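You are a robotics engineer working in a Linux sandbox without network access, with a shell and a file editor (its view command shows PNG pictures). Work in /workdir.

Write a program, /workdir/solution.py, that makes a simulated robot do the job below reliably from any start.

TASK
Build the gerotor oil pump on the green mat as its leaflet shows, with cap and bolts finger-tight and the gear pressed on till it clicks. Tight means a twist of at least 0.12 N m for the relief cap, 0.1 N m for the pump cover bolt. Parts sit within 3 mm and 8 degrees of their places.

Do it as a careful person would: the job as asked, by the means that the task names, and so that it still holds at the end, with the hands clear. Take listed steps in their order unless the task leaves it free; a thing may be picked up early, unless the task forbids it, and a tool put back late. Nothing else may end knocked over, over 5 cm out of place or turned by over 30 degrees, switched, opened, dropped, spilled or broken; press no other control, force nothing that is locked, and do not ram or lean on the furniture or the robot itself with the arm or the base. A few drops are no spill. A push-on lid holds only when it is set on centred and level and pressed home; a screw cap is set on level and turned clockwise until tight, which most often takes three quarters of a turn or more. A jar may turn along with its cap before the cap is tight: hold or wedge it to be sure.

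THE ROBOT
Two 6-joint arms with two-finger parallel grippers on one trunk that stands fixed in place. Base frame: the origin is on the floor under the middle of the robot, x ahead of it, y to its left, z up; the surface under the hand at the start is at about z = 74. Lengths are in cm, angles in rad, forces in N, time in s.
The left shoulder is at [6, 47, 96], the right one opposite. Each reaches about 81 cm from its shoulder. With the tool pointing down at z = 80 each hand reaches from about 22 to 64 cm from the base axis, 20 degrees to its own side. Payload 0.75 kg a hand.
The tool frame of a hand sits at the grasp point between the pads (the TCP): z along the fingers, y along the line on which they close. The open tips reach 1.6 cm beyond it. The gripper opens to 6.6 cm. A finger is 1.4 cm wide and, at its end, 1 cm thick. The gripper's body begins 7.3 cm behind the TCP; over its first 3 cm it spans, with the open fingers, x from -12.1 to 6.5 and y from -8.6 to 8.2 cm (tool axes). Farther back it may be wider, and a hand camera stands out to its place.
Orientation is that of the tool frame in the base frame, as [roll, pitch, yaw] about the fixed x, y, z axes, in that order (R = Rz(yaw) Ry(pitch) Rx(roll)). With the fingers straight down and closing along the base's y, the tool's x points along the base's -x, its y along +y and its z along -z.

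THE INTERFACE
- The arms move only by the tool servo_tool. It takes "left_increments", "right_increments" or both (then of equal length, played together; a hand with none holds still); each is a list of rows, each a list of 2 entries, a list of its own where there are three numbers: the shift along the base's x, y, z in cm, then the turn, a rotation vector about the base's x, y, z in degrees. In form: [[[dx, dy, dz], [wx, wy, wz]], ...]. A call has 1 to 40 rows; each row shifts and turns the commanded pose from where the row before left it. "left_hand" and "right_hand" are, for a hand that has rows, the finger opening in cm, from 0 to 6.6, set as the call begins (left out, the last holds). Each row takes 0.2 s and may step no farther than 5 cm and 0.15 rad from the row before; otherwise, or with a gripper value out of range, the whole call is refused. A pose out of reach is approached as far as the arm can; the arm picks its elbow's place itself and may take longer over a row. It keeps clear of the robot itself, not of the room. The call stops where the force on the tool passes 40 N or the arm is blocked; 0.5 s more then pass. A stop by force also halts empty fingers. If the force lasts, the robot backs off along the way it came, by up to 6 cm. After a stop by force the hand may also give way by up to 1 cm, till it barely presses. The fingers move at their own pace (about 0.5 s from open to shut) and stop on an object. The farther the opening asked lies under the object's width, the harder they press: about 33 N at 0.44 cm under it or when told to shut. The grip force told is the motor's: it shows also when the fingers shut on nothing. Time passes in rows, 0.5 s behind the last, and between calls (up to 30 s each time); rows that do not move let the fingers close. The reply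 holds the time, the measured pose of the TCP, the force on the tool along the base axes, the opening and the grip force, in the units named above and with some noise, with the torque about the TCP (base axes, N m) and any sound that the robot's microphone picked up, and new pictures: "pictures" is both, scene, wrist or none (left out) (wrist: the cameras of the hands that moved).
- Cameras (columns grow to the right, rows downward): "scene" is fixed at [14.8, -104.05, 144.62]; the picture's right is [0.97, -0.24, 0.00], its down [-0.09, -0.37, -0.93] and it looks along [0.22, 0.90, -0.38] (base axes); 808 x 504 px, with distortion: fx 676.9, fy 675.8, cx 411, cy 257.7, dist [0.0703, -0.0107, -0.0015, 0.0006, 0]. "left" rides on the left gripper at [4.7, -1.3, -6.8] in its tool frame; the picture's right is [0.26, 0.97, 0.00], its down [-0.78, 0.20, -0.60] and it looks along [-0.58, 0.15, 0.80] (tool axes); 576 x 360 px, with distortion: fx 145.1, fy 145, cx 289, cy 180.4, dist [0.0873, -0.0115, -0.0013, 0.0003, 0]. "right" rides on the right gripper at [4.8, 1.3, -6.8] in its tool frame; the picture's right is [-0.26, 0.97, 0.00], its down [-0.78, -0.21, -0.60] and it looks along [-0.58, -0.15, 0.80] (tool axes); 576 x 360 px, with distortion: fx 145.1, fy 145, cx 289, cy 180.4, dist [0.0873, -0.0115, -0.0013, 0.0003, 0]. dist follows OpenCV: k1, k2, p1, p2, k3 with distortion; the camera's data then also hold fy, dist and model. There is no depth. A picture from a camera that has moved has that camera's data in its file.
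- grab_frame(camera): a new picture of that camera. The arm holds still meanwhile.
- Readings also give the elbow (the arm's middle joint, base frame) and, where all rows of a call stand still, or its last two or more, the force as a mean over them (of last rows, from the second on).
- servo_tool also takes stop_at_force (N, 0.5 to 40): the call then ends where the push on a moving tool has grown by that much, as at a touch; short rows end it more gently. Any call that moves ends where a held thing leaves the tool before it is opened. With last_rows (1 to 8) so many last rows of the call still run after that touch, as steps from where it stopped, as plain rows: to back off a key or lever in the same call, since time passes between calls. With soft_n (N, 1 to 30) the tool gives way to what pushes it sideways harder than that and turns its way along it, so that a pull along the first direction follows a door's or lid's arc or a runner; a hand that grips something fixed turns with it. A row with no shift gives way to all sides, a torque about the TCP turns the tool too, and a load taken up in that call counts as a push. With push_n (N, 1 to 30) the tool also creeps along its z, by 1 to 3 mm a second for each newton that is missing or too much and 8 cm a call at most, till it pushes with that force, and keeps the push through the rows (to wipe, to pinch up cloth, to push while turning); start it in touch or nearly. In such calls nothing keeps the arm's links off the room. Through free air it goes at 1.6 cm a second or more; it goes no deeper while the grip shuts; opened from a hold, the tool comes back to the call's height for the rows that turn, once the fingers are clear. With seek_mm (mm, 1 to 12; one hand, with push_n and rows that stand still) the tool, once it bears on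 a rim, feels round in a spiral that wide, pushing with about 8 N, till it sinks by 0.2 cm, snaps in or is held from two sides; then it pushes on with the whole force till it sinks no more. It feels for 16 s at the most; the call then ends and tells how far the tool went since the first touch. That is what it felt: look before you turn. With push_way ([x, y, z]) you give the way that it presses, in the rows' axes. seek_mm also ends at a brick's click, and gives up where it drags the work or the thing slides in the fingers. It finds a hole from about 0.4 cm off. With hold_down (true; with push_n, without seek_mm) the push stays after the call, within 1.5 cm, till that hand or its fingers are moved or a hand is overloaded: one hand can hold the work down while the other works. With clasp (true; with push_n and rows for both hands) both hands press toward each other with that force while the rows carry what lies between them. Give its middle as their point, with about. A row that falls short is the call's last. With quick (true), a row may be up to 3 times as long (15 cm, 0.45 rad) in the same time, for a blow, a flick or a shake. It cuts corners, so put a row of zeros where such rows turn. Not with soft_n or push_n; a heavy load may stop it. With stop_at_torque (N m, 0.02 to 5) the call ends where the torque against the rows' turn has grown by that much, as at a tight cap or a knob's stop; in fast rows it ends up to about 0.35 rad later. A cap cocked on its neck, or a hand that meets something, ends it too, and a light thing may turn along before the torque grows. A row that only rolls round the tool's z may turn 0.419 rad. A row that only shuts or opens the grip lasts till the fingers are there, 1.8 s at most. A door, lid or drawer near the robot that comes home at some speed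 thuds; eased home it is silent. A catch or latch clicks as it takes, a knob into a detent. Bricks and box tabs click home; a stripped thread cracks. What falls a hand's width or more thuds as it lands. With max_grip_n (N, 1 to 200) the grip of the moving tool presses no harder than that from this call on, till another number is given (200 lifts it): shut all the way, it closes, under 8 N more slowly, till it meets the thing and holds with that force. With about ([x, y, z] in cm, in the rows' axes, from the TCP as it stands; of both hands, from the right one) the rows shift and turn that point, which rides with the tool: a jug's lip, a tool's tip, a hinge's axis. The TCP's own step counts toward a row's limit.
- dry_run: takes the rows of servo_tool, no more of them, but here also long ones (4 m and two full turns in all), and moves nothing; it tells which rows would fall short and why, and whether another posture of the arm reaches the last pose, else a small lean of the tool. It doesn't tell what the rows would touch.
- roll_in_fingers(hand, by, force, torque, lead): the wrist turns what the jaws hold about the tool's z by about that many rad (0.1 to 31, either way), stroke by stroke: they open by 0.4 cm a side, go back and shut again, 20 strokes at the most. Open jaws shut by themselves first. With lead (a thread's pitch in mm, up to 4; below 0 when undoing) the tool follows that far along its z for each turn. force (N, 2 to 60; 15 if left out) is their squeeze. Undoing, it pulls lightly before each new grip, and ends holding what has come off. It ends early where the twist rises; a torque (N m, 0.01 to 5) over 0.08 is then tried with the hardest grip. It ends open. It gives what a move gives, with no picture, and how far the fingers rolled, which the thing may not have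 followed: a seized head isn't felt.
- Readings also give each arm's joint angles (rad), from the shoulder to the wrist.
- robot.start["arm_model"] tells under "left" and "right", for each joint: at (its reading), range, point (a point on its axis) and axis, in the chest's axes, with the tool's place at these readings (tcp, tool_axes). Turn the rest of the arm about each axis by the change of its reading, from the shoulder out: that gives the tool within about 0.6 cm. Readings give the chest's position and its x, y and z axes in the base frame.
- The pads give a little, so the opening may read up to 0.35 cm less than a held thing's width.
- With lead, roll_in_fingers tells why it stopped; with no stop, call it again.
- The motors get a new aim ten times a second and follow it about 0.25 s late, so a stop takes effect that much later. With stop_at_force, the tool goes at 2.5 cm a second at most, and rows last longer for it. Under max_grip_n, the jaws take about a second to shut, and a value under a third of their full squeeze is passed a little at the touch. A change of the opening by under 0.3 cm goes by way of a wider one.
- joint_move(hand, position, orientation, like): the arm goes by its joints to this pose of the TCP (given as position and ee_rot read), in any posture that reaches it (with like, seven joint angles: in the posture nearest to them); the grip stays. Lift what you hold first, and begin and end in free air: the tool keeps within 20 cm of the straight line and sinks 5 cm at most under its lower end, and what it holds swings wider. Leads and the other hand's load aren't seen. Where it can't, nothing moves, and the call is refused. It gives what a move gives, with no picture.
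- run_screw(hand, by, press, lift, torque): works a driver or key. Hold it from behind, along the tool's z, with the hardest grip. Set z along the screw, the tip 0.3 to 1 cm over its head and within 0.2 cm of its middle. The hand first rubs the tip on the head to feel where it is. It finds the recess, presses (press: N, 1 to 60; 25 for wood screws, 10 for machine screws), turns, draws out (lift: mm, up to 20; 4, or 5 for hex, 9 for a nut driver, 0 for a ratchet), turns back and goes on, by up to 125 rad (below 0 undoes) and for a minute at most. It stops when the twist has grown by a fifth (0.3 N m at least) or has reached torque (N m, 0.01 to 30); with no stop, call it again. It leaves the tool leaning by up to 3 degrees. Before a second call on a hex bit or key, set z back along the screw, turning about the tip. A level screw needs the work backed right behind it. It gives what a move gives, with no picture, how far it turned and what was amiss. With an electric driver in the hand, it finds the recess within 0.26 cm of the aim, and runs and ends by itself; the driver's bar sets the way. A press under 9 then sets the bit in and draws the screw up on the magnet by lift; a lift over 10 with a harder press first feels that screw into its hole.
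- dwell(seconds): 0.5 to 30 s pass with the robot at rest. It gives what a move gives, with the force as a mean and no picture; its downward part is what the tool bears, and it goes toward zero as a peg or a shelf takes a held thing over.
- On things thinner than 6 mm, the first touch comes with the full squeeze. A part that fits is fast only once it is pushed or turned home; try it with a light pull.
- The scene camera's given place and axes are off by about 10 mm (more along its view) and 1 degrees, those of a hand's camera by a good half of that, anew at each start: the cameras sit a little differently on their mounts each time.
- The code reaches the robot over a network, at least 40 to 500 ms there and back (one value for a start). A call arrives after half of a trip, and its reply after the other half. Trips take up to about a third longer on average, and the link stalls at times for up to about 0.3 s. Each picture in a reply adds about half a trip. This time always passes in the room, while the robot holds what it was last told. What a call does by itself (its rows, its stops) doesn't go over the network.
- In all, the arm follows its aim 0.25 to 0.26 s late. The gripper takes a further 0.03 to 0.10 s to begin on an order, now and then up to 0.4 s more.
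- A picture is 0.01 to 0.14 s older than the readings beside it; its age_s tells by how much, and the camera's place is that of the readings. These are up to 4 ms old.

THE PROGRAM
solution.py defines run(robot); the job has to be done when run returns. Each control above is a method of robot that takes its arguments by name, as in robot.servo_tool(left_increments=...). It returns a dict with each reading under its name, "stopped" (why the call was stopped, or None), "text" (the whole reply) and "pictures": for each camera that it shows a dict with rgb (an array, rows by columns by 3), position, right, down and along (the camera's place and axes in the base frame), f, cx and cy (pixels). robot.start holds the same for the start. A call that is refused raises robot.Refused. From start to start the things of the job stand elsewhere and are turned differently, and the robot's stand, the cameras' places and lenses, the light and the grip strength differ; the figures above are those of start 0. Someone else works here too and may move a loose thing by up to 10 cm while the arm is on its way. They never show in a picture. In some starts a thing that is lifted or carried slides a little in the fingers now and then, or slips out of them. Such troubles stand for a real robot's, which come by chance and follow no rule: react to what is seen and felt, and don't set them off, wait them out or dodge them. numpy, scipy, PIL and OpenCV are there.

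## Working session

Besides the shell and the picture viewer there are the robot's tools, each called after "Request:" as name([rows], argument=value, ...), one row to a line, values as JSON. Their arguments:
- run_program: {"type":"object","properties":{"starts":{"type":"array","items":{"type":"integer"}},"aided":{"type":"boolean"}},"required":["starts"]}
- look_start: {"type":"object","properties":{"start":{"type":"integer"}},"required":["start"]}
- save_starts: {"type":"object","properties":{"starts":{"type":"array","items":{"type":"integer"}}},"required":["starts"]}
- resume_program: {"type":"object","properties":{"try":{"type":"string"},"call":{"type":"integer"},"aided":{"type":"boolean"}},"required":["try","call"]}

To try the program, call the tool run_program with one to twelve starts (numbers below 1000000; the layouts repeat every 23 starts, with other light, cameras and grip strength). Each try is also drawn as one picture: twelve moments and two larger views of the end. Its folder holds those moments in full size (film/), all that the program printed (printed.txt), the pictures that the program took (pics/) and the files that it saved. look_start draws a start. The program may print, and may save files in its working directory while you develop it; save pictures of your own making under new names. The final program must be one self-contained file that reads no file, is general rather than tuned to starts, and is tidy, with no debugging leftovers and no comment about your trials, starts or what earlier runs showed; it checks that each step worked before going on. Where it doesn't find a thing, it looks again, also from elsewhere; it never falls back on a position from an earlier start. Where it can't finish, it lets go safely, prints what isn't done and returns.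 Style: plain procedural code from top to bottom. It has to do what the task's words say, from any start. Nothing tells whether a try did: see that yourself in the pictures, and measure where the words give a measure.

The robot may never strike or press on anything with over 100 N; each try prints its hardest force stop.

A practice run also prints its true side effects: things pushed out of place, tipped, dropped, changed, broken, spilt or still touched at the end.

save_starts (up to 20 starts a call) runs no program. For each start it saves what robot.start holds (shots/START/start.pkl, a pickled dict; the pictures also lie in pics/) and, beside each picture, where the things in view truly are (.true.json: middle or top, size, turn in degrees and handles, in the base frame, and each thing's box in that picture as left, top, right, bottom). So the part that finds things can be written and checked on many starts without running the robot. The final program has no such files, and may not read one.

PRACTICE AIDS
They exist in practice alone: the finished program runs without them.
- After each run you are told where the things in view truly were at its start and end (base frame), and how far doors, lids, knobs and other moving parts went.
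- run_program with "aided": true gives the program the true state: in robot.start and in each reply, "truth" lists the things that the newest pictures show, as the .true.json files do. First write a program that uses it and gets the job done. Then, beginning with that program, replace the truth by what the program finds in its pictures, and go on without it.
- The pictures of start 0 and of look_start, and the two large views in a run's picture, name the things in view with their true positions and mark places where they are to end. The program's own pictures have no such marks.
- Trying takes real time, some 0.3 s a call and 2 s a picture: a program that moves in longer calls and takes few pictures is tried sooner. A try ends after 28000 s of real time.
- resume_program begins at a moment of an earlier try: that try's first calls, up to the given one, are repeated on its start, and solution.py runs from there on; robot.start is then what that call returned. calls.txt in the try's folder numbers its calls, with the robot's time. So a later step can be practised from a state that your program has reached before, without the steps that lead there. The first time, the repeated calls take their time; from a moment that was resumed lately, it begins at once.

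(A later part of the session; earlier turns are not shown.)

```bash
cd /workdir; cat src/s6_move.py
```

```text
# ---------------------------------------------------------------- moving an arm
# A joint follows its aim only outside a dead band. Its sag is the middle of that band, its slack the aim's place in it.

DOWN = np.diag([-1.0, 1.0, -1.0])
STIFFNESS = np.array([4300, 21000, 45000, 2000, 3700, 1900])
ROLL = np.eye(6)[5]
WIDE, WRIST, ARM = 6.6, 20.0, 60.6


def drive(hand, path, opening=None, **options):
    """Leads the joints' aim along a path, one row for each of its points."""
    arm = world[hand]
    poses = [forward(arm["chain"], joints)[0] for joints in [arm["aim"], *path]]
    steps = [gap(pose, after).round(9) for pose, after in zip(poses, poses[1:])]
    rows = [[step[:3].tolist(), np.degrees(step[3:]).tolist()] for step in steps]
    if opening is not None:
        options[hand + "_hand"] = float(np.clip(opening, 0, WIDE))
    for first in range(0, len(rows), 40):
        reply = world["robot"].servo_tool(**{hand + "_increments": rows[first:first + 40]}, **options)
        take_readings(reply)
        world["heard"] += str(reply.get("heard") or "")
        arm["aim"] = path[min(first + 40, len(path)) - 1]
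        if reply["stopped"]:
            arm["aim"], arm["sag"] = arm["joints"], np.zeros(6)
        for name in children_of(hand):
            if arm["opening"] < 0.5 or "left the tool" in (reply["stopped"] or ""):
                note_loss(name)
                raise RuntimeError(f"the {name} slipped out of the fingers")
        if reply["stopped"]:
            break
    return reply


def pause(hand, rows=1, opening=None, **options):
    return drive(hand, [world[hand]["aim"]] * rows, opening, **options)


def slack_of(hand):
    return world[hand]["aim"] - world[hand]["joints"] - world[hand]["sag"]


def tool_pose(tips, facing, tilt=0.0):
    """The tool with its fingertips at a point, its camera looking along a heading and its fingers tilted that way."""
    return frame(tips, turn(UP * facing) @ turn((0, -tilt, 0)) @ DOWN) @ frame(-TIP)


def facing_of(tool):
    return np.arctan2(-tool[0, 1], tool[1, 1])


def from_shoulder(hand, point):
    """How far a point lies from the shoulder, level, and along which heading."""
    x, y = point[:2] - world[hand]["chain"]["points"][1, :2]
    return np.hypot(x, y), np.arctan2(y, x)


def postures(hand, tools):
    """For any number of tool poses: how far the wrist is from the shoulder, and the rough joint angles, elbow up."""
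    across, ahead = tools[..., :3, 1], tools[..., :3, 2]
    wrist = tools[..., :3, 3] - WRIST * ahead - world[hand]["chain"]["points"][1]
    stretch = np.linalg.norm(wrist, axis=-1)
    bearing, rise = np.arctan2(wrist[..., 1], wrist[..., 0]), np.arcsin(wrist[..., 2] / stretch)
    bend = np.arccos(np.minimum(stretch / ARM, 1))
    forearm = np.stack([np.cos(bend - rise) * np.cos(bearing), np.cos(bend - rise) * np.sin(bearing), np.sin(rise - bend)], -1)
    side = np.stack([-np.sin(bearing), np.cos(bearing), 0 * bearing], -1)
    hinge = np.cross(forearm, ahead)
    return stretch, np.stack([-bearing, np.pi / 2 - 0.2 - rise - bend, 2 * bend + 0.2,
                              np.arctan2(-(side * ahead).sum(-1), (side * hinge).sum(-1)),
                              np.arccos(np.clip((forearm * ahead).sum(-1), -1, 1)),
                              np.arctan2((np.cross(hinge, ahead) * across).sum(-1), (hinge * across).sum(-1))], -1)


def joints_for(hand, goal):
    """The readings at which the tool truly stands at the goal, or None if the arm can't get there."""
    arm = world[hand]
    goal = goal @ inverse(world["pose"][hand + " play"] @ world["pose"][hand])
    joints = solve_joints(arm["chain"], goal, postures(hand, goal)[1] + [0, -0.02, 0.04, 0, 0, 0])
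    if joints is None:
        return None
    joints = joints - arm["error"]
    low, high = arm["chain"]["range"].T
    return joints if (joints > low + 0.08).all() and (joints < high - 0.05).all() else None


def turn_joints(hand, change, pace=2.5, free=True, **options):
    """Turns the joints by so much, taking up their slack first. A move in free air shows where their bands end."""
    arm = world[hand]
    start, way = arm["joints"], np.sign(change) * (np.abs(change) > 1e-4)
    first = arm["aim"] + way * np.maximum(0, 0.9 * arm["band"] - way * slack_of(hand))
    poses = [forward(arm["chain"], first + change * share)[0] for share in np.linspace(0, 1, 7)]
    steps = np.array([gap(pose, after) for pose, after in zip(poses, poses[1:])])
    count = int(6 * max(np.linalg.norm(steps[:, :3], axis=1).max() / pace, np.linalg.norm(steps[:, 3:], axis=1).max() / 0.1)) + 1
    reply = drive(hand, [first + change * row / count for row in range(int(count < 4), count + 1)], **options)
    if reply["stopped"]:
        raise RuntimeError(f"the {hand} arm was stopped: {reply['stopped']}")
    if free:
        moved, slack, band = way * (arm["joints"] - start), slack_of(hand), arm["band"]
        trust = np.clip(moved / 0.05, 0.4, 1) * (moved > 0.004)
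        surprise = slack - np.clip(slack + trust * (way * band - slack), -band, band)
        if np.abs(change).max() < 0.08:
            arm["band"] = np.clip(band + way * surprise / 2, 0.85 * BAND, 1.45 * BAND)
        arm["sag"] = arm["sag"] + surprise - way * (arm["band"] - band)
    return reply


def move(hand, goal, **options):
    joints = joints_for(hand, goal)
    if joints is None:
        raise RuntimeError(f"the {hand} arm can't reach a pose")
    return turn_joints(hand, joints - world[hand]["joints"], **options)


def miss_of(hand, goal, point=TIP):
    """The shift that a point of the tool lacks, and the turn that the tool lacks, to a goal."""
    return gap(where(hand) @ frame(point), goal @ frame(point))


def rates_at(hand, point=TIP):
    """The shift of a point of the tool, and the tool's turn, for a step of each joint."""
    pose, rates = forward(world[hand]["chain"], world[hand]["joints"] + world[hand]["error"])
    rates[:3] += np.cross(rates[3:].T, pose[:3, :3] @ point).T
    return rates


def joint_steps(hand, step, allowed, point, sticky):
    """The joints' change for a step of a point of the tool. Sticky joints are left alone where the others can do."""
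    step, rates = step / allowed, rates_at(hand, point) / allowed[:, None]
    change = np.linalg.solve(rates.T @ rates + np.eye(6), rates.T @ step)
    for joint in sticky:
        others = rates * (np.arange(6) != joint)
        without = np.linalg.solve(others.T @ others + np.eye(6), others.T @ step)
        if length(others @ without - step) < 0.75:
            rates, change = others, without
    return change


def settle(hand, goal, point=TIP, tolerance=0.06, level=0.3, tries=5):
    """Creeps up on a goal in free air until a point of the tool is within the tolerance of its place sideways.
    The shoulder, which sticks the most, always comes from above."""
    allowed = np.array([tolerance, tolerance, level, 0.022, 0.022, tolerance / 6])
    for _ in range(tries):
        miss = miss_of(hand, goal, point)
        if max(length(miss[:2]) / tolerance, np.abs(miss / allowed).max()) < 1:
            return
        change = joint_steps(hand, miss, allowed, point, (1, 2, 5, 3, 0))
        if change[1] < -1e-4:
            turn_joints(hand, change + np.array([0, -0.025, 0, 0, 0.025, 0]))
            move(hand, goal, pace=0.6)
        else:
            turn_joints(hand, 0.85 * change)


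def pressure(hand):
    """With how many newtons the hand presses down, by how far its aim lies beyond the dead bands."""
    rates, slack, band = rates_at(hand)[2], slack_of(hand), world[hand]["band"]
    return -rates @ (slack - np.clip(slack, -band, band)) / (rates ** 2 / STIFFNESS).sum()


def pressing_aim(hand, force):
    """The aim at which the hand, where it stands, presses straight down with this force."""
    arm, rates = world[hand], rates_at(hand)[2]
    return arm["joints"] + arm["sag"] - force * rates / STIFFNESS - np.sign(force * rates) * arm["band"] * (np.abs(rates) > 12)


def press(hand, force):
    return drive(hand, np.linspace(world[hand]["aim"], pressing_aim(hand, force), 3 + int(force / 4))[1:])


def lower(hand, goal, point=TIP, force=4.0):
    """Goes down to a goal in short steps, or till it presses with this force. Tells how far it stays above the goal."""
    for _ in range(20):
        miss = miss_of(hand, goal, point)
        if miss[2] > -0.08 or pressure(hand) > force:
            break
        step = np.r_[0.8 * miss[:2], max(miss[2], -0.5), 0.5 * miss[3:5], 0.7 * miss[5]]
        change = joint_steps(hand, step, np.array([0.04, 0.04, 0.08, 0.015, 0.015, 0.01]), point, (2, 5, 3, 0))
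        turn_joints(hand, change, pace=0.3, free=False)
    return -miss_of(hand, goal, point)[2]
```

```bash
cd /workdir; cat src/s7_plan.py
```

```text
# ---------------------------------------------------------------- reach and room

REACH = 59.0
CORNERS = np.array([(x, side * y, z) for side in (-1, 1) for x, y, z in ((7, 2.8, -6.5), (-12.3, 3, -9.5), (0, 8.7, -7.2))])


def tilt_of(tools):
    return np.arccos(np.clip(-tools[..., 2, 2], -1, 1))


def awkwardness(hand, tools):
    """A cost for each of any number of tool poses; endless where the arm can't go or the gripper meets the mat."""
    stretch, joints = postures(hand, tools)
    twist, pitch, roll = np.abs(joints[..., 3]), joints[..., 4], np.abs(joints[..., 5])
    lowest = tools[..., 2, 3] + (tools[..., 2, :3] @ CORNERS.T).min(-1)
    possible = (stretch < REACH) & (stretch > 24) & (pitch > 0.25) & (pitch < 2) & (twist < 1.9) & (roll < 2.4) & (lowest > MAT + 0.8)
    cost = 2 * tilt_of(tools) + 0.4 * twist + 0.2 * roll + 2 * np.maximum(0, 0.6 - pitch) + 0.1 * np.maximum(0, stretch - 56)
    return np.where(possible, cost, np.inf)


def raised(hand, tool, height):
    """The tool so much higher, and drawn toward the shoulder if it would be out of reach there."""
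    tool = frame(UP * height) @ tool
    stretch, joints = postures(hand, tool)
    return frame(-1.1 * max(0.0, stretch - REACH - 0.4) * heading(-joints[0])) @ tool


def points_on(names):
    return np.vstack([np.zeros((0, 3))] + [carry(where(name), shape_of(name)["edges"][::3, :3]) for name in names])


def standing(skip=()):
    """The things that are known and not in a hand."""
    return [name for name in THINGS if known(name) and name not in skip and world["parent"][name] not in HANDS]


def obstacles(skip=()):
    return np.vstack([world["walls"], points_on(standing(skip))])


def room_round(tool, boxes, points):
    """The least distance from boxes in the tool's frame to the points."""
    local = carry(inverse(tool), points)
    local = local[(np.abs(local - (-2, 0, -7)) < (14, 12, 17)).all(1), None]
    outside = np.maximum(np.maximum(boxes[:, :, 0] - local, local - boxes[:, :, 1]), 0)
    return np.sqrt((outside ** 2).sum(2).min(initial=81))


def best_of(hand, tools, costs, boxes, points):
    """The cost and the index of the best of these tool poses, with heed to the room round the gripper."""
    costs, best = costs + awkwardness(hand, tools), (np.inf, None)
    for index in np.argsort(costs)[:150]:
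        if costs[index] >= best[0]:
            break
        room = room_round(tools[index], boxes, points)
        cost = costs[index] + 0.5 / min(room + 1e-6, 2) - 0.25
        if room > 0.25 and cost < best[0]:
            best = cost, index
    return best


def travel(hand, goal, opening=None):
    """Goes up, across and down to a pose in free air, no higher than it takes to clear everything on the way."""
    arm, start, points = world[hand], where(hand), obstacles()
    boxes = gripper_boxes(max(arm["opening"], opening or 0))
    for name in children_of(hand):
        outline = carry(world["pose"][name], shape_of(name)["edges"][:, :3])
        boxes = np.vstack([boxes, np.c_[outline.min(0), outline.max(0)][None]])
    ways = []
    for level in max(start[2, 3], goal[2, 3]) + np.arange(0, 14, 1.5):
        ends = [raised(hand, pose, level - pose[2, 3]) for pose in (start, goal)]
        joints = [joints_for(hand, pose) for pose in ends]
        if joints[0] is None or joints[1] is None:
            continue
        tools = np.array([forward(arm["chain"], step + arm["error"])[0] for step in np.linspace(*joints, 16)])
        lowest = tools[:, 2, 3] + (tools[:, None, 2, :3, None] * boxes).min(3).sum(2).min(1)
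        room = min(lowest.min() - MAT, *(room_round(tool, boxes, points) for tool in tools))
        ways.append((room - 0.03 * level, level, ends))
        if room > 1.5:
            break
    if not ways:
        raise RuntimeError(f"the {hand} arm has no way to go")
    _, level, ends = max(ways, key=lambda way: way[0])
    if level > start[2, 3] + 0.5:
        move(hand, ends[0], pace=1.5)
    if level > goal[2, 3] + 0.5:
        move(hand, ends[1], opening=opening)
    move(hand, goal, pace=2.5 if level <= goal[2, 3] + 0.5 else 1.5, opening=opening)


def side_of(hand):
    return 1 if hand == "left" else -1


def park(hand):
    travel(hand, tool_pose((24, 34 * side_of(hand), MAT + 30), -0.7 * side_of(hand)))


def call_on(hand):
    """Only one arm is over the mat at a time."""
    if world["working"] != hand:
        park(HANDS[hand == "left"])
        world["working"] = hand

# ---------------------------------------------------------------- grips and places

TILTS = np.array([0, 0.13, 0.25, 0.36, 0.47, 0.58, 0.69, 0.8])
# For each kind: the fingertips' height on it, its width there, the hand's facings, and the cost of fitting it aslant.
HOLDS = {"outer rotor": (0.6, 5.5, range(0, 360, 20), 12), "inner rotor": (2.1, 1.2, range(0, 360, 20), 4),
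         "plunger": (0.65, 1.2, range(0, 360, 20), 5), "spring": (1.35, 1.1, range(0, 360, 20), 4),
         "gear": (1.05, 2.18, range(0, 360, 20), 4), "cap": (0.5, 2.17, range(0, 360, 60), 6),
         "bolt": (0.52, 1.3, range(0, 360, 60), 4), "cover": (0.85, 2.76, [0, 75, 90, 105, 180, 255, 270, 285], 4),
         "body": (1.6, 1.1, (), 0)}


def lying(pose):
    return pose[2, 2] < 0.7


def grips_of(name, pose):
    """The tool's poses, in the part's own frame, for all grips on a part that rests as this pose does."""
    height, _, facings, _ = HOLDS[kind_of(name)]
    holds = [(UP * height, facing, tilt) for facing in np.radians(facings) for tilt in TILTS]
    if name == "body":
        holds = [(heading(angle) * (3.43 + ECCENTRIC * np.cos(angle) / 2) + UP * height, angle + side * np.pi / 2, tilt)
                 for angle in np.radians([-90, 40, 48, 56, 124, 132, 140]) for side in (-1, 1) for tilt in TILTS]
    if lying(pose):
        above = np.arctan2(pose[2, 1], pose[2, 0])
        holds = [(UP * height, above + np.pi * (side > 0), side * (lean_of(pose) - tilt)) for side in (-1, 1) for tilt in TILTS]
    grips = np.array([tool_pose(point + 0.35 * abs(np.sin(tilt)) * UP + 0.3 * np.sin(tilt) * heading(facing), facing, tilt)
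                      for point, facing, tilt in holds])
    tools = pose @ grips
    lowest = tools[:, 2, 3] + tools[:, 2, :3] @ TIP - 0.5 * np.abs(tools[:, 2, 0])
    grips[:, :3, 3] += np.maximum(0, MAT + 0.15 - lowest)[:, None] * pose[2, :3]
    return grips


def opening_for(name):
    return min(WIDE, HOLDS[kind_of(name)][1] + 1.4)


def best_grip(hand, name, grips, costs):
    pose = where(name)
    points = obstacles([name] + children_of(name) + [world["parent"][name]])
    return best_of(hand, pose @ grips, costs, gripper_boxes(opening_for(name)), points)


def seats_of(name):
    """The poses on the body, as it is believed to be, in which a part may end up."""
    x, y, z = SEATS[name]
    yaws = np.arange(18) * np.pi / 9
    if name == "inner rotor":
        yaws = 1.25 * yaw_of(world["pose"]["outer rotor"]) + np.arange(4) * np.pi / 2
    if name == "cover":
        yaws = (0, np.pi)
    return np.array([upright(x, y, z, yaw) for yaw in yaws])


def fitting_costs(name, grips):
    """How awkward it is for the main hand to fit a part with each of these grips."""
    cost = HOLDS[kind_of(name)][3] * tilt_of(grips)
    if world["parent"].get("outer rotor") != "body" and name != "outer rotor":
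        return cost
    return cost + awkwardness(world["main"], (where("body") @ seats_of(name))[:, None] @ grips).min(0)


def site_costs(hand, places):
    """How ill a hand can work from straight above on a body at each of these places."""
    points = (places @ np.array([[*SEATS[name], 1] for name in ("cap", "bolt 1", "bolt 2", "gear")]).T)[:, :2].transpose(0, 2, 1)
    far = np.linalg.norm(points - world[hand]["chain"]["points"][1, :2], axis=2)
    high = world["walls"][np.abs(world["walls"][:, 2] - MAT - 15) < 2, :2]
    free = cKDTree(high).query(points)[0].min(1)
    cost = 0.25 * np.maximum(0, far.max(1) - 53) + 0.2 * np.maximum(0, 34 - far.min(1)) + 0.3 * np.maximum(0, 16 - free)
    return np.where((far.max(1) < 57) & (far.min(1) > 26) & (free > 13.5), cost, 12 + far.max(1) / 4)


def place_costs(name, places):
    """What it would still take to fit a part that rested, in like manner, at each of these places."""
    hand = world["main"]
    if name == "body":
        return site_costs(hand, places)
    grips = grips_of(name, places[0])
    costs = (awkwardness(hand, places[:, None] @ grips) + fitting_costs(name, grips)).min(1)
    return np.minimum(costs, 12 + np.linalg.norm(places[:, :2, 3] - world[hand]["chain"]["points"][1, :2], axis=1) / 4)


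def footprints(name, places):
    outline = shape_of(name)["edges"][:, :3] @ places[0, :3, :3].T
    outline = outline[np.argmax(outline[:, :2] @ ring(1, count=20).T, axis=0)] @ places[0, :3, :3]
    return (places[:, :2, :3] @ np.vstack([outline, outline / 2]).T + places[:, :2, 3:]).transpose(0, 2, 1)


def clearances(name, places, points):
    return cKDTree(points[:, :2]).query(footprints(name, places))[0].min(1)


def mat_places(name, rest):
    """A grid of places wholly on the green mat for a part that rests like this pose."""
    pose, half = world["mat"]
    steps = [np.linspace(-size, size, int(size / 0.9)) for size in half]
    spots = np.array([pose @ frame((x, y, 0)) for x in steps[0] for y in steps[1]])
    turns = np.array([upright(0, 0, rest[2, 3] - MAT, yaw) @ frame(axes=rest) for yaw in np.arange(12) * np.pi / 6])
    places = (spots[:, None] @ turns).reshape(-1, 4, 4)
    inside = np.abs((footprints(name, places) - pose[:2, 3]) @ pose[:2, :2]) < half - (1.5 if name == "body" else 0.5)
    return places[inside.all((1, 2))]


def best_shift(name, keep_clear=np.zeros((0, 3))):
    """(cost, hand, grip, place) for the best way to set a part down elsewhere."""
    pose, grips = where(name), grips_of(name, where(name))
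    rests = [pose] * int(lying(pose)) + [upright(0, 0, MAT)] * (kind_of(name) not in ("bolt", "inner rotor"))
    others, best = np.vstack([points_on(standing([name] + children_of(name))), keep_clear]), (np.inf, None, None, None)
    boxes, points = gripper_boxes(opening_for(name)), obstacles([name] + children_of(name))
    for rest in rests:
        places = mat_places(name, rest)
        room = clearances(name, places, others)
        places, room = places[room > 1.5], room[room > 1.5]
        if not len(places):
            continue
        costs = place_costs(name, places) + 2.5 / np.minimum(room, 6) + 0.015 * np.linalg.norm(places[:, :3, 3] - pose[:3, 3], axis=1)
        for hand in HANDS:
            onward = (awkwardness(hand, places[:, None] @ grips) + costs[:, None]).min(0)
            for _ in range(3):
                cost, index = best_grip(hand, name, grips, onward)
                if index is None or cost >= best[0]:
                    break
                rest_cost, place = best_of(hand, places @ grips[index], costs, boxes, points)
                cost += rest_cost - onward[index] + 0.5 * (hand != world["main"])
                if cost < best[0]:
                    best = cost, hand, grips[index], places[place]
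                onward[index] = np.inf
    return best


def best_site(hand):
    """(cost, place, parts in the way) for where this hand had best build the pump."""
    places = np.concatenate([where("body")[None], mat_places("body", upright(0, 0, MAT))])
    costs = site_costs(hand, places) + np.where(clearances("body", places, points_on(["rack"])) > 2, 0, np.inf)
    loose = [name for name in standing(["body", "rack"]) if world["parent"][name] is None]
    blocked = np.array([clearances("body", places, points_on([name])) < 2 for name in loose]).reshape(len(loose), len(places))
    costs += 1.5 * blocked.sum(0) + 1.5 * (np.arange(len(places)) > 0)
    best = np.argmin(costs)
    return costs[best], places[best], [name for name, hit in zip(loose, blocked[:, best]) if hit]


def choose_arm():
    """The arm that builds the pump is the one that gets best at the rack, the parts and a site for the body."""
    costs = {}
    for hand in HANDS:
        costs[hand] = best_site(hand)[0]
        for name in SEATS:
            grips = grips_of(name, where(name))
            cost = (awkwardness(hand, where(name) @ grips) + HOLDS[kind_of(name)][3] * tilt_of(grips)).min()
            costs[hand] += min(cost, 30 if name in RACK_HOLES else 3)
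    world["main"] = min(HANDS, key=costs.get)
```

```bash
cd /workdir; cat src/s8_find.py src/s9_job.py
```

```text
# ---------------------------------------------------------------- finding things

TOP_CELL = 0.2
GREEN, GREY, BRASS, RED = range(4)
PAINTS = {"cap": BRASS, "plunger": BRASS, "bolt": BRASS, "spring": RED}
# The turn in degrees after which a kind looks the same, and how it may lie when it has fallen over: lean and roll.
PERIODS = {"outer rotor": 72, "inner rotor": 90, "cover": 180, "cap": 60, "bolt": 60, "gear": 15, "plunger": 1, "spring": 1}
FALLEN = {"plunger": [(90, 0)], "spring": [(90, 0)], "cap": [(90, 30)], "bolt": [(73, 0), (102, 30)],
          "inner rotor": [(90, 45), (103, 45)]}
SURVEY = [((36, 15, 20), 0.0), ((49, 18, 19), 0.0), ((56, 21, 19), 0.33)]


def picture_by(hand):
    return hand_view(hand, pause(hand, pictures="wrist")["pictures"][hand])


def measure_all(view):
    """The things that a picture shows where they are believed to be."""
    return [name for name in THINGS if known(name) and measure(view, name)]


def look(hand):
    return measure_all(picture_by(hand))


def paint_of(name):
    return PAINTS.get(kind_of(name), GREY)


def painted(view):
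    """For each pixel, how much it looks like the green mat, grey metal, brass and the red spring."""
    if "paint" not in view:
        red, green, blue = view["tone"].transpose(2, 0, 1)
        leaf = (green - np.maximum(red, blue)) / (green + 20)
        cool = (np.maximum(green, blue) - red) / (np.maximum(green, blue) + 20)
        brass = np.clip(((np.minimum(red, green) - blue) / (green + 20) - 0.12) / 0.2, 0, 1) * np.clip(2 - cool / 0.04, 0, 1)
        ruddy = np.clip(((red - np.maximum(green, blue)) / (red + 20) - 0.15) / 0.15, 0, 1)
        grey = np.clip((0.2 - cool) / 0.12, 0, 1) * (1 - np.maximum(brass, ruddy))
        view["paint"] = np.dstack([np.clip((leaf - 0.04) / 0.05, 0, 1), grey, brass * (1 - ruddy), ruddy])
    return view["paint"]


def from_above(view, centre, half):
    """The picture's paints laid out on a level square just over the mat, and which cells of it are in clear sight."""
    camera = where(view["hand"]) @ inverse(view["back"])
    steps = np.arange(-half, half, TOP_CELL)
    x, y = np.meshgrid(centre[0] + steps, centre[1] + steps)
    grid = np.dstack([x, y, np.full_like(x, MAT + 1)])
    points = carry(inverse(camera), grid)
    pixels = project(view, points)
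    seen = in_sight(view, points, pixels) & (np.linalg.norm(points, axis=2) < 14 + 1.1 * (camera[2, 3] - MAT))
    seen = cv2.erode(seen.astype(np.float32), np.ones((3, 3), np.uint8))
    return {"grid": grid, "eye": camera[:3, 3], "seen": seen, "paint": sample(painted(view), pixels, cv2.INTER_LINEAR)}


def cells_of(top, name, pose):
    """The cells of a view from above that a thing covers."""
    rays = carry(pose, shape_of(name)["bulk"]) - top["eye"]
    spots = top["eye"] + rays * np.minimum((MAT + 1 - top["eye"][2]) / np.minimum(rays[:, 2:], -1e-3), 3)
    return np.rint((spots - top["grid"][0, 0])[:, :2] / TOP_CELL).astype(int)


def disc(size):
    return cv2.getStructuringElement(cv2.MORPH_ELLIPSE, (size, size))


def likeness(top, signed, name, pose, reach=7):
    """How well a thing's silhouette, shifted by some cells, covers its paint and no more; and the pose so shifted."""
    cells = cells_of(top, name, pose)
    low = cells.min(0) - 6
    mask = np.zeros((cells.max(0) + 7 - low)[::-1], np.float32)
    mask[cells[:, 1] - low[1], cells[:, 0] - low[0]] = 1
    mask = cv2.morphologyEx(mask, cv2.MORPH_CLOSE, disc(3))
    band = cv2.dilate(mask, disc(9)) - cv2.dilate(mask, disc(3))
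    window = cv2.warpAffine(signed, np.c_[np.eye(2), reach - low], (mask.shape[1] + 2 * reach, mask.shape[0] + 2 * reach))
    _, score, _, shift = cv2.minMaxLoc(cv2.matchTemplate(window, mask / mask.sum() - band / band.sum(), cv2.TM_CCORR))
    return score / 2, frame((*(np.array(shift) - reach) * TOP_CELL, 0)) @ pose


def rests_of(name, fallen):
    """Poses in which a thing may rest on the mat with its middle, or the rack with its spring, over the origin."""
    kind, rests = kind_of(name), []
    ways = [(0, 0)] * (kind not in ("bolt", "inner rotor")) + FALLEN.get(kind, []) * fallen
    for lean, roll in np.radians(ways):
        axes = turn((0, lean, 0)) @ turn(UP * roll)
        middle = RACK_HOLES["spring"][:3, 3] if name == "rack" else axes @ shape_of(name)["bulk"].mean(0)
        rest = frame((-middle[0], -middle[1], MAT - (shape_of(name)["edges"][:, :3] @ axes[2]).min()), axes)
        period, step = (360, 15) if lean else (PERIODS.get(kind, 360), 3 if name == "rack" else 9)
        rests += [upright(0, 0, 0, yaw) @ rest for yaw in np.radians(np.arange(0, period, step))]
    return rests


def guesses_for(view, name, near, radius, fallen):
    """(likeness, pose) for the patches of a thing's paint that look the most like it, the best first."""
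    top = from_above(view, near, radius + 8)
    shown = top["seen"].copy()
    for other in THINGS:
        if known(other) and other not in [name] + children_of(name) and paint_of(other) == paint_of(name):
            cells = np.clip(cells_of(top, other, where(other)), 0, len(shown) - 1)
            shown[cells[:, 1], cells[:, 0]] = 0
    shown = cv2.erode(shown, disc(5))
    signed = (2 * top["paint"][..., paint_of(name)] - 1) * shown
    beacon = "spring" if name == "rack" else name
    size = np.ptp(shape_of(beacon)["bulk"][:, :2], axis=0).min() / TOP_CELL
    paint = top["paint"][..., paint_of(beacon)] * shown
    peaks = cv2.GaussianBlur(paint, (0, 0), 0.35 * size) - 0.7 * cv2.GaussianBlur(paint, (0, 0), 0.8 * size)
    green, seen = (cv2.GaussianBlur(layer, (0, 0), 3.5 / TOP_CELL) for layer in (top["paint"][..., GREEN] * top["seen"], top["seen"]))
    away = np.linalg.norm(top["grid"][..., :2] - near[:2], axis=2)
    likely = (away < radius) & ((green > 0.2 * seen) | (fallen & (away < 14))) & (peaks > 0.06)
    rows, columns = np.nonzero(likely & (peaks == cv2.dilate(peaks, disc(9))))
    guesses, rests = [], rests_of(name, fallen)
    for index in np.argsort(-peaks[rows, columns])[:5]:
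        place = frame((*top["grid"][rows[index], columns[index], :2], 0))
        guesses += sorted((likeness(top, signed, name, place @ rest) for rest in rests), key=lambda guess: -guess[0])[:8]
    return sorted((guess for guess in guesses if guess[0] > 0.45), key=lambda guess: -guess[0])[:8]


def detect(view, name, near, radius, fallen=False):
    """Looks for a loose thing afresh, by its paint and its edges. Tells whether it is found; if so, it is believed there."""
    before = {"pose": dict(world["pose"]), "parent": dict(world["parent"]), "spread": world["spread"].copy()}
    best = (0.0, None)
    for like, pose in guesses_for(view, name, near, radius, fallen):
        stand(name, pose, (1.5, 0.15), 0.1 if lying(pose) and kind_of(name) in ("bolt", "inner rotor") else 0.002)
        fit = match(view, name, 3)
        if fit["score"] > 0.4 and fit["strain"] < 20 and like + fit["score"] > max(best[0], 1.1):
            best = like + fit["score"], pose
    world.update(before)
    if best[1] is None:
        return False
    stand(name, best[1], (1.5, 0.15), 0.1 if lying(best[1]) and kind_of(name) in ("bolt", "inner rotor") else 0.002)
    measure(view, name, 3)
    measure(view, name, 3)
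    return True


def measure_turned(view, name):
    """Like measure, for a part that may have turned about its axis by any amount."""
    period = np.radians(PERIODS[kind_of(name)])
    count, scores = int(period / 0.2) + 1, []
    doubt(name, [0, 0, 0, 0, 0, 0.1])
    for _ in range(count):
        scores.append(match(view, name)["score"])
        displace(name, upright(0, 0, 0, period / count))
    displace(name, upright(0, 0, 0, wrap(np.argmax(scores) * period / count, period) - period))
    return measure(view, name)


def outline_mat(greens):
    """Takes the green mat's outline from the points seen on it, and fences off the leaflet behind it and the next mat."""
    pose, rack = upright(0, 0, MAT, yaw_of(where("rack"))), where("rack")[:3, 3]
    low, high = np.percentile(carry(inverse(pose), greens)[:, :2], [0.2, 99.8], axis=0)
    pose, half = pose @ frame((*(low + high) / 2, 0)), (high - low) / 2
    back = -np.sign(carry(inverse(pose), rack)[1])
    profile = [(0.7, z) for z in range(9)] + [(1.3 + 0.725 * z, 8 + z) for z in range(27)]
    leaflet = [(x, back * (half[1] + y), z) for x in np.arange(-40, 40, 1.5) for y, z in profile]
    profile = [(5, z) for z in range(8)] + [(x, 8.2) for x in np.arange(5, 25, 1.5)]
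    other_kit = [(half[0] + x, y, z) for y in np.arange(-half[1], half[1], 1.5) for x, z in profile]
    world["mat"], world["walls"] = (pose, half), carry(pose, leaflet + other_kit)


def survey_poses(hand, aside=0.0):
    sign = side_of(hand)
    return [tool_pose((x, sign * y, MAT + z), sign * (aside - 0.15), tilt) for (x, y, z), tilt in SURVEY]


def survey():
    """Both hands calibrate their cameras and look over the mat until the whole kit is known."""
    greens = []
    for aside in (0.0, -0.6, 0.5):
        for hand in HANDS[::1 if world["working"] == "left" else -1]:
            call_on(hand)
            poses, pictures = survey_poses(hand, aside), [world["robot"].start["pictures"][hand]]
            if not aside:
                for pose in poses[::-1]:
                    move(hand, pose, opening=WIDE)
                    pictures.append(pause(hand, pictures="wrist")["pictures"][hand])
                world[hand]["mount"] = find_mount(pictures, world[hand]["mount"], world[hand]["opening"])[0]
            for pose in poses:
                move(hand, pose)
                view = picture_by(hand)
                measure_all(view)
                for name in THINGS:
                    if not known(name) and name not in RACK_HOLES and detect(view, name, pose[:3, 3], 30) and name == "rack":
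                        for part, hole in RACK_HOLES.items():
                            set_node(part, "rack", hole, [0.08, 0.08, 0.03, 0.003, 0.003, 0.05])
                top = from_above(view, pose[:3, 3], 34)
                green = cv2.erode(top["paint"][..., GREEN] * top["seen"], disc(3)) > 0.5
                greens.append((top["eye"] + (top["grid"][green] - top["eye"]) * (1 + 1 / (top["eye"][2] - MAT - 1)))[::7])
        if all(known(name) for name in THINGS):
            return outline_mat(np.vstack(greens))
    raise RuntimeError("not found: " + ", ".join(name for name in THINGS if not known(name)))


def view_over(hand, point, distance, turned=0.0):
    """(cost, pose) for a hand to have a point in clear sight from this far, turned about so from its bearing."""
    facings = from_shoulder(hand, point)[1] + turned + np.array([0, -0.4, 0.4, -0.8, 0.8])
    sight = frame(TIP - (4.75 - 0.26 * distance, 0, 0.97 * distance - 6.75))
    tools = np.array([tool_pose(point, facing, tilt) @ sight for facing in facings for tilt in TILTS])
    costs = np.repeat([0, 0.2, 0.2, 0.4, 0.4], len(TILTS))
    cost, index = best_of(hand, tools, costs, gripper_boxes(WIDE) + (-0.7, 0.7), obstacles())
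    return cost, None if index is None else tools[index]


def view_of(point, distance, turned=0.0):
    """A picture of a point, by the main hand unless that is free and the other gets there much better; or None."""
    main = world["main"]
    hands = [main] if children_of(main) else HANDS
    views = [(*view_over(hand, point, distance, turned), hand) for hand in hands]
    _, pose, hand = min(views, key=lambda view: view[0] + 2.5 * (view[2] != world["working"]))
    if pose is None:
        return None
    call_on(hand)
    travel(hand, pose, None if children_of(hand) else WIDE)
    return picture_by(hand)


def top_of(name):
    return np.r_[where(name)[:2, 3], points_on([name] + children_of(name))[:, 2].max()]


def inspect(name):
    """Takes a close look at a loose part. If it isn't there, looks round about and then over the whole mat."""
    mat, half = world["mat"]
    sweep = [carry(mat, (x * half[0], y * half[1], 0)) for x, y in ((0.5, 0.5), (0.5, -0.5), (-0.5, -0.5), (-0.5, 0.5))]
    last = np.r_[where(name)[:2, 3], MAT]
    for point, turned in [(None, 0), (last, 0.0), (last, 0.9), (last, -0.9)] + [(point, 0.0) for point in sweep]:
        if point is not None:
            view = view_of(point, 25, turned)
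            if view is None or not look_for(view, name, point, 25):
                continue
        for distance in (12, 17):
            view = view_of(top_of(name), distance)
            if view is not None and look_for(view, name, where(name)[:3, 3], 12):
                return
    raise RuntimeError(f"the {name} was not found")


def look_for(view, name, near, radius):
    for other in THINGS:
        if other not in [name] + children_of(name):
            measure(view, other)
    return detect(view, name, near, radius, True)


def note_loss(name):
    """A part that has left the fingers is taken to be beneath them, in its hole if it was over one."""
    pose = where(name)
    homes = {"rack": RACK_HOLES[name][:3, 3] if name in RACK_HOLES else None, "body": SEATS.get(name)}
    for parent, home in homes.items():
        if home is not None and length((carry(where(parent), home) - pose[:3, 3])[:2]) < 1.0 and not lying(pose):
            return set_node(name, parent, upright(*home, yaw_of(relate(parent, name)[0])), [0.08, 0.08, 0.5, 0.02, 0.02, 0.1])
    stand(name, upright(*pose[:2, 3], MAT, yaw_of(pose)), (1.0, 0.2))
# ---------------------------------------------------------------- handling a part

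# The height on the body at which a part begins to enter, how far it is led in, and how far will do.
ENTRIES = {"outer rotor": (BODY_TOP, 0.5, 0.25), "inner rotor": (BODY_TOP, 1.4, 1.05), "plunger": (NECK_TOP, 0.5, 0.25),
           "spring": (NECK_TOP, 1.1, 0.5), "cap": (NECK_TOP + 0.5, 0.85, 0.3), "cover": (POCKET_FLOOR + SHAFT_TOP, 4.15, 3.75),
           "bolt": (BODY_TOP + PLATE + 1.5, 0.8, 0.4), "gear": (POCKET_FLOOR + SHAFT_TOP, 1.9, 1.2)}


def expect(hand, name, shift):
    """Measures a thing that may have moved a little since it was last seen."""
    doubt(name, [shift, shift, 0, 0, 0, shift / 6], LEVEL)
    if name not in look(hand):
        raise RuntimeError(f"the {name} is not where it was")


def withdraw(hand, heights=(0.8, 4)):
    start = where(hand)
    for height in heights:
        move(hand, raised(hand, start, height), pace=0.8)


def pick(hand, name, grip):
    def goal(height):
        return raised(hand, where(name) @ grip, height)
    tall = top_of(name)[2] - carry(goal(0), TIP)[2]
    call_on(hand)
    travel(hand, goal(tall + 2.5), opening_for(name))
    expect(hand, name, 0.15)
    move(hand, goal(min(tall, 1.3) + 0.6), pace=1)
    expect(hand, name, 0.03)
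    settle(hand, goal(min(tall, 1.3) + 0.6), tolerance=0.1)
    if lower(hand, goal(0)) > 0.35:
        raise RuntimeError(f"the fingers met something on their way to the {name}")
    press(hand, 0)
    look(hand)
    pause(hand, 3, 0)
    width = HOLDS[kind_of(name)][1]
    if not 0.85 * width - 0.35 < world[hand]["opening"] < width + 0.45:
        raise RuntimeError(f"the fingers did not get the {name}")
    attach(name, hand)
    pose = world["pose"][name]
    displace(name, inverse(pose) @ frame((0, -carry(pose @ grip, TIP)[1], 0)) @ pose)
    doubt(name, [0.04, 0.04, 0.02, 0.005, 0.005, 0.05], where(hand))
    look(hand)
    withdraw(hand, (0.6, 1.8, 3.2))


def check_hold(hand, name):
    """Measures the held part anew, as it may have slid or drooped in the fingers."""
    view = picture_by(hand)
    droop = 0.03 if name in ("body", "cover") else 0.008
    for slide in (0.12, 0.5):
        doubt(name, [0.02, 0.02, slide, droop, droop, 0.01], LEVEL)
        if measure(view, name):
            break
        doubt(name, [0.2, 0.02, 0.2, 0.01, 0.1, 0.01], where(hand))
    return view


def let_go(hand, name, parent, pose):
    """Opens the fingers and draws back. The part is taken to come to rest at a pose on the parent."""
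    press(hand, 0)
    if parent is None:
        stand(name, pose, (0.3, 0.1), 0.002 + 0.05 * lying(pose))
    else:
        set_node(name, parent, pose, [0.04, 0.04, 0.15, 0.01, 0.01, 0.06])
    pause(hand, 3, world[hand]["opening"] + 1.3)
    withdraw(hand)


def put(hand, name, place):
    def goal(height):
        return raised(hand, place @ inverse(world["pose"][name]), height)
    travel(hand, goal(2))
    measure_all(check_hold(hand, name))
    if lower(hand, goal(-0.3)) > 0.9:
        raise RuntimeError(f"the {name} met something as it was set down")
    let_go(hand, name, None, frame((*where(name)[:2, 3], place[2, 3]), place))
    look(hand)


def shift(name, plan):
    _, hand, grip, place = plan
    if hand is None:
        raise RuntimeError(f"there is no way to move the {name}")
    pick(hand, name, grip)
    put(hand, name, place)


def place_body():
    """Sees to it that the body stands on the mat where the main hand can work on it from straight above."""
    for _ in range(8):
        inspect("body")
        _, site, in_the_way = best_site(world["main"])
        if length(gap(site, where("body"))) < 0.01 and not in_the_way:
            return
        if in_the_way:
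            inspect(in_the_way[0])
            shift(in_the_way[0], best_shift(in_the_way[0], carry(site, shape_of("body")["bulk"][::9])))
        else:
            shift("body", best_shift("body"))
    raise RuntimeError("the body could not be brought within reach")


def fetch(name):
    """Gets a part into the main hand, by way of a nearer place on the mat where that makes it easier to fit."""
    hand = world["main"]
    for _ in range(4):
        if world["parent"][name] is None:
            inspect(name)
        grips = grips_of(name, where(name))
        cost, index = best_grip(hand, name, grips, fitting_costs(name, grips))
        plan = best_shift(name) if cost > 2.5 else (np.inf, None, None, None)
        if index is not None and cost < plan[0] + 0.5:
            return pick(hand, name, grips[index])
        shift(name, plan)
    raise RuntimeError(f"the {name} could not be brought within reach")


def choose_seat(hand, name):
    """The way to turn the held part on the body that suits the arm and leaves the body in the camera's sight."""
    seats, (entry, depth, _) = seats_of(name), ENTRIES[kind_of(name)]
    tools = where("body") @ frame(UP * (entry - depth + 0.3 - SEATS[name][2])) @ seats @ inverse(world["pose"][name])
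    outward = where("body")[:3, :3] @ (*SEATS[name][:2], 0) / 5
    boxes = np.delete(gripper_boxes(opening_for(name)), [0, 4], axis=0)
    index = best_of(hand, tools, 0.3 + 0.3 * tools[:, :3, 0] @ outward, boxes, obstacles())[1]
    if index is None:
        raise RuntimeError(f"the {name} is held in a way in which it can't be fitted")
    return seats[index]


def insert(name):
    """Leads the held part into its seat, and tries again, a little to the side, where it bears on a rim."""
    hand, (entry, depth, enough) = world["main"], ENTRIES[kind_of(name)]
    chosen, offset, height = choose_seat(hand, name), np.zeros(3), entry

    def seat():
        return min(seats_of(name), key=lambda pose: length(gap(pose, chosen)))

    def goal(level):
        place = seat()
        if kind_of(name) == "bolt":
            holes = carry(world["pose"]["cover"], [(-EAR, 0, PLATE), (EAR, 0, PLATE)])
            place[:2, 3] += 0.7 * (holes[np.argmax(holes @ place[:3, 3])] - place[:3, 3])[:2]
        return where("body") @ frame(offset + UP * (level - place[2, 3])) @ place @ inverse(world["pose"][name])

    def foot():
        return carry(world["pose"][name], UP * shape_of(name)["bounds"][0, 2])
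    travel(hand, raised(hand, goal(entry), 2))
    check_hold(hand, name)
    expect(hand, "body", 0.25)
    move(hand, goal(entry + 0.5), pace=0.8)
    for attempt in range(10):
        for _ in range(3):
            settle(hand, goal(height + 0.4), foot())
            expect(hand, "body", 0.02)
            if length(miss_of(hand, goal(height), foot())[:2]) < 0.07:
                break
        height = entry - depth + lower(hand, goal(entry - depth), foot())
        if entry - height > enough:
            return seat()
        move(hand, goal(height + 0.6), pace=0.5)
        check_hold(hand, name)
        doubt("body", [0.1, 0.1, 0, 0, 0, 0.02])
        offset = 0.08 * np.sqrt(attempt) * heading(2.4 * attempt)
    raise RuntimeError(f"the {name} did not go in")
```

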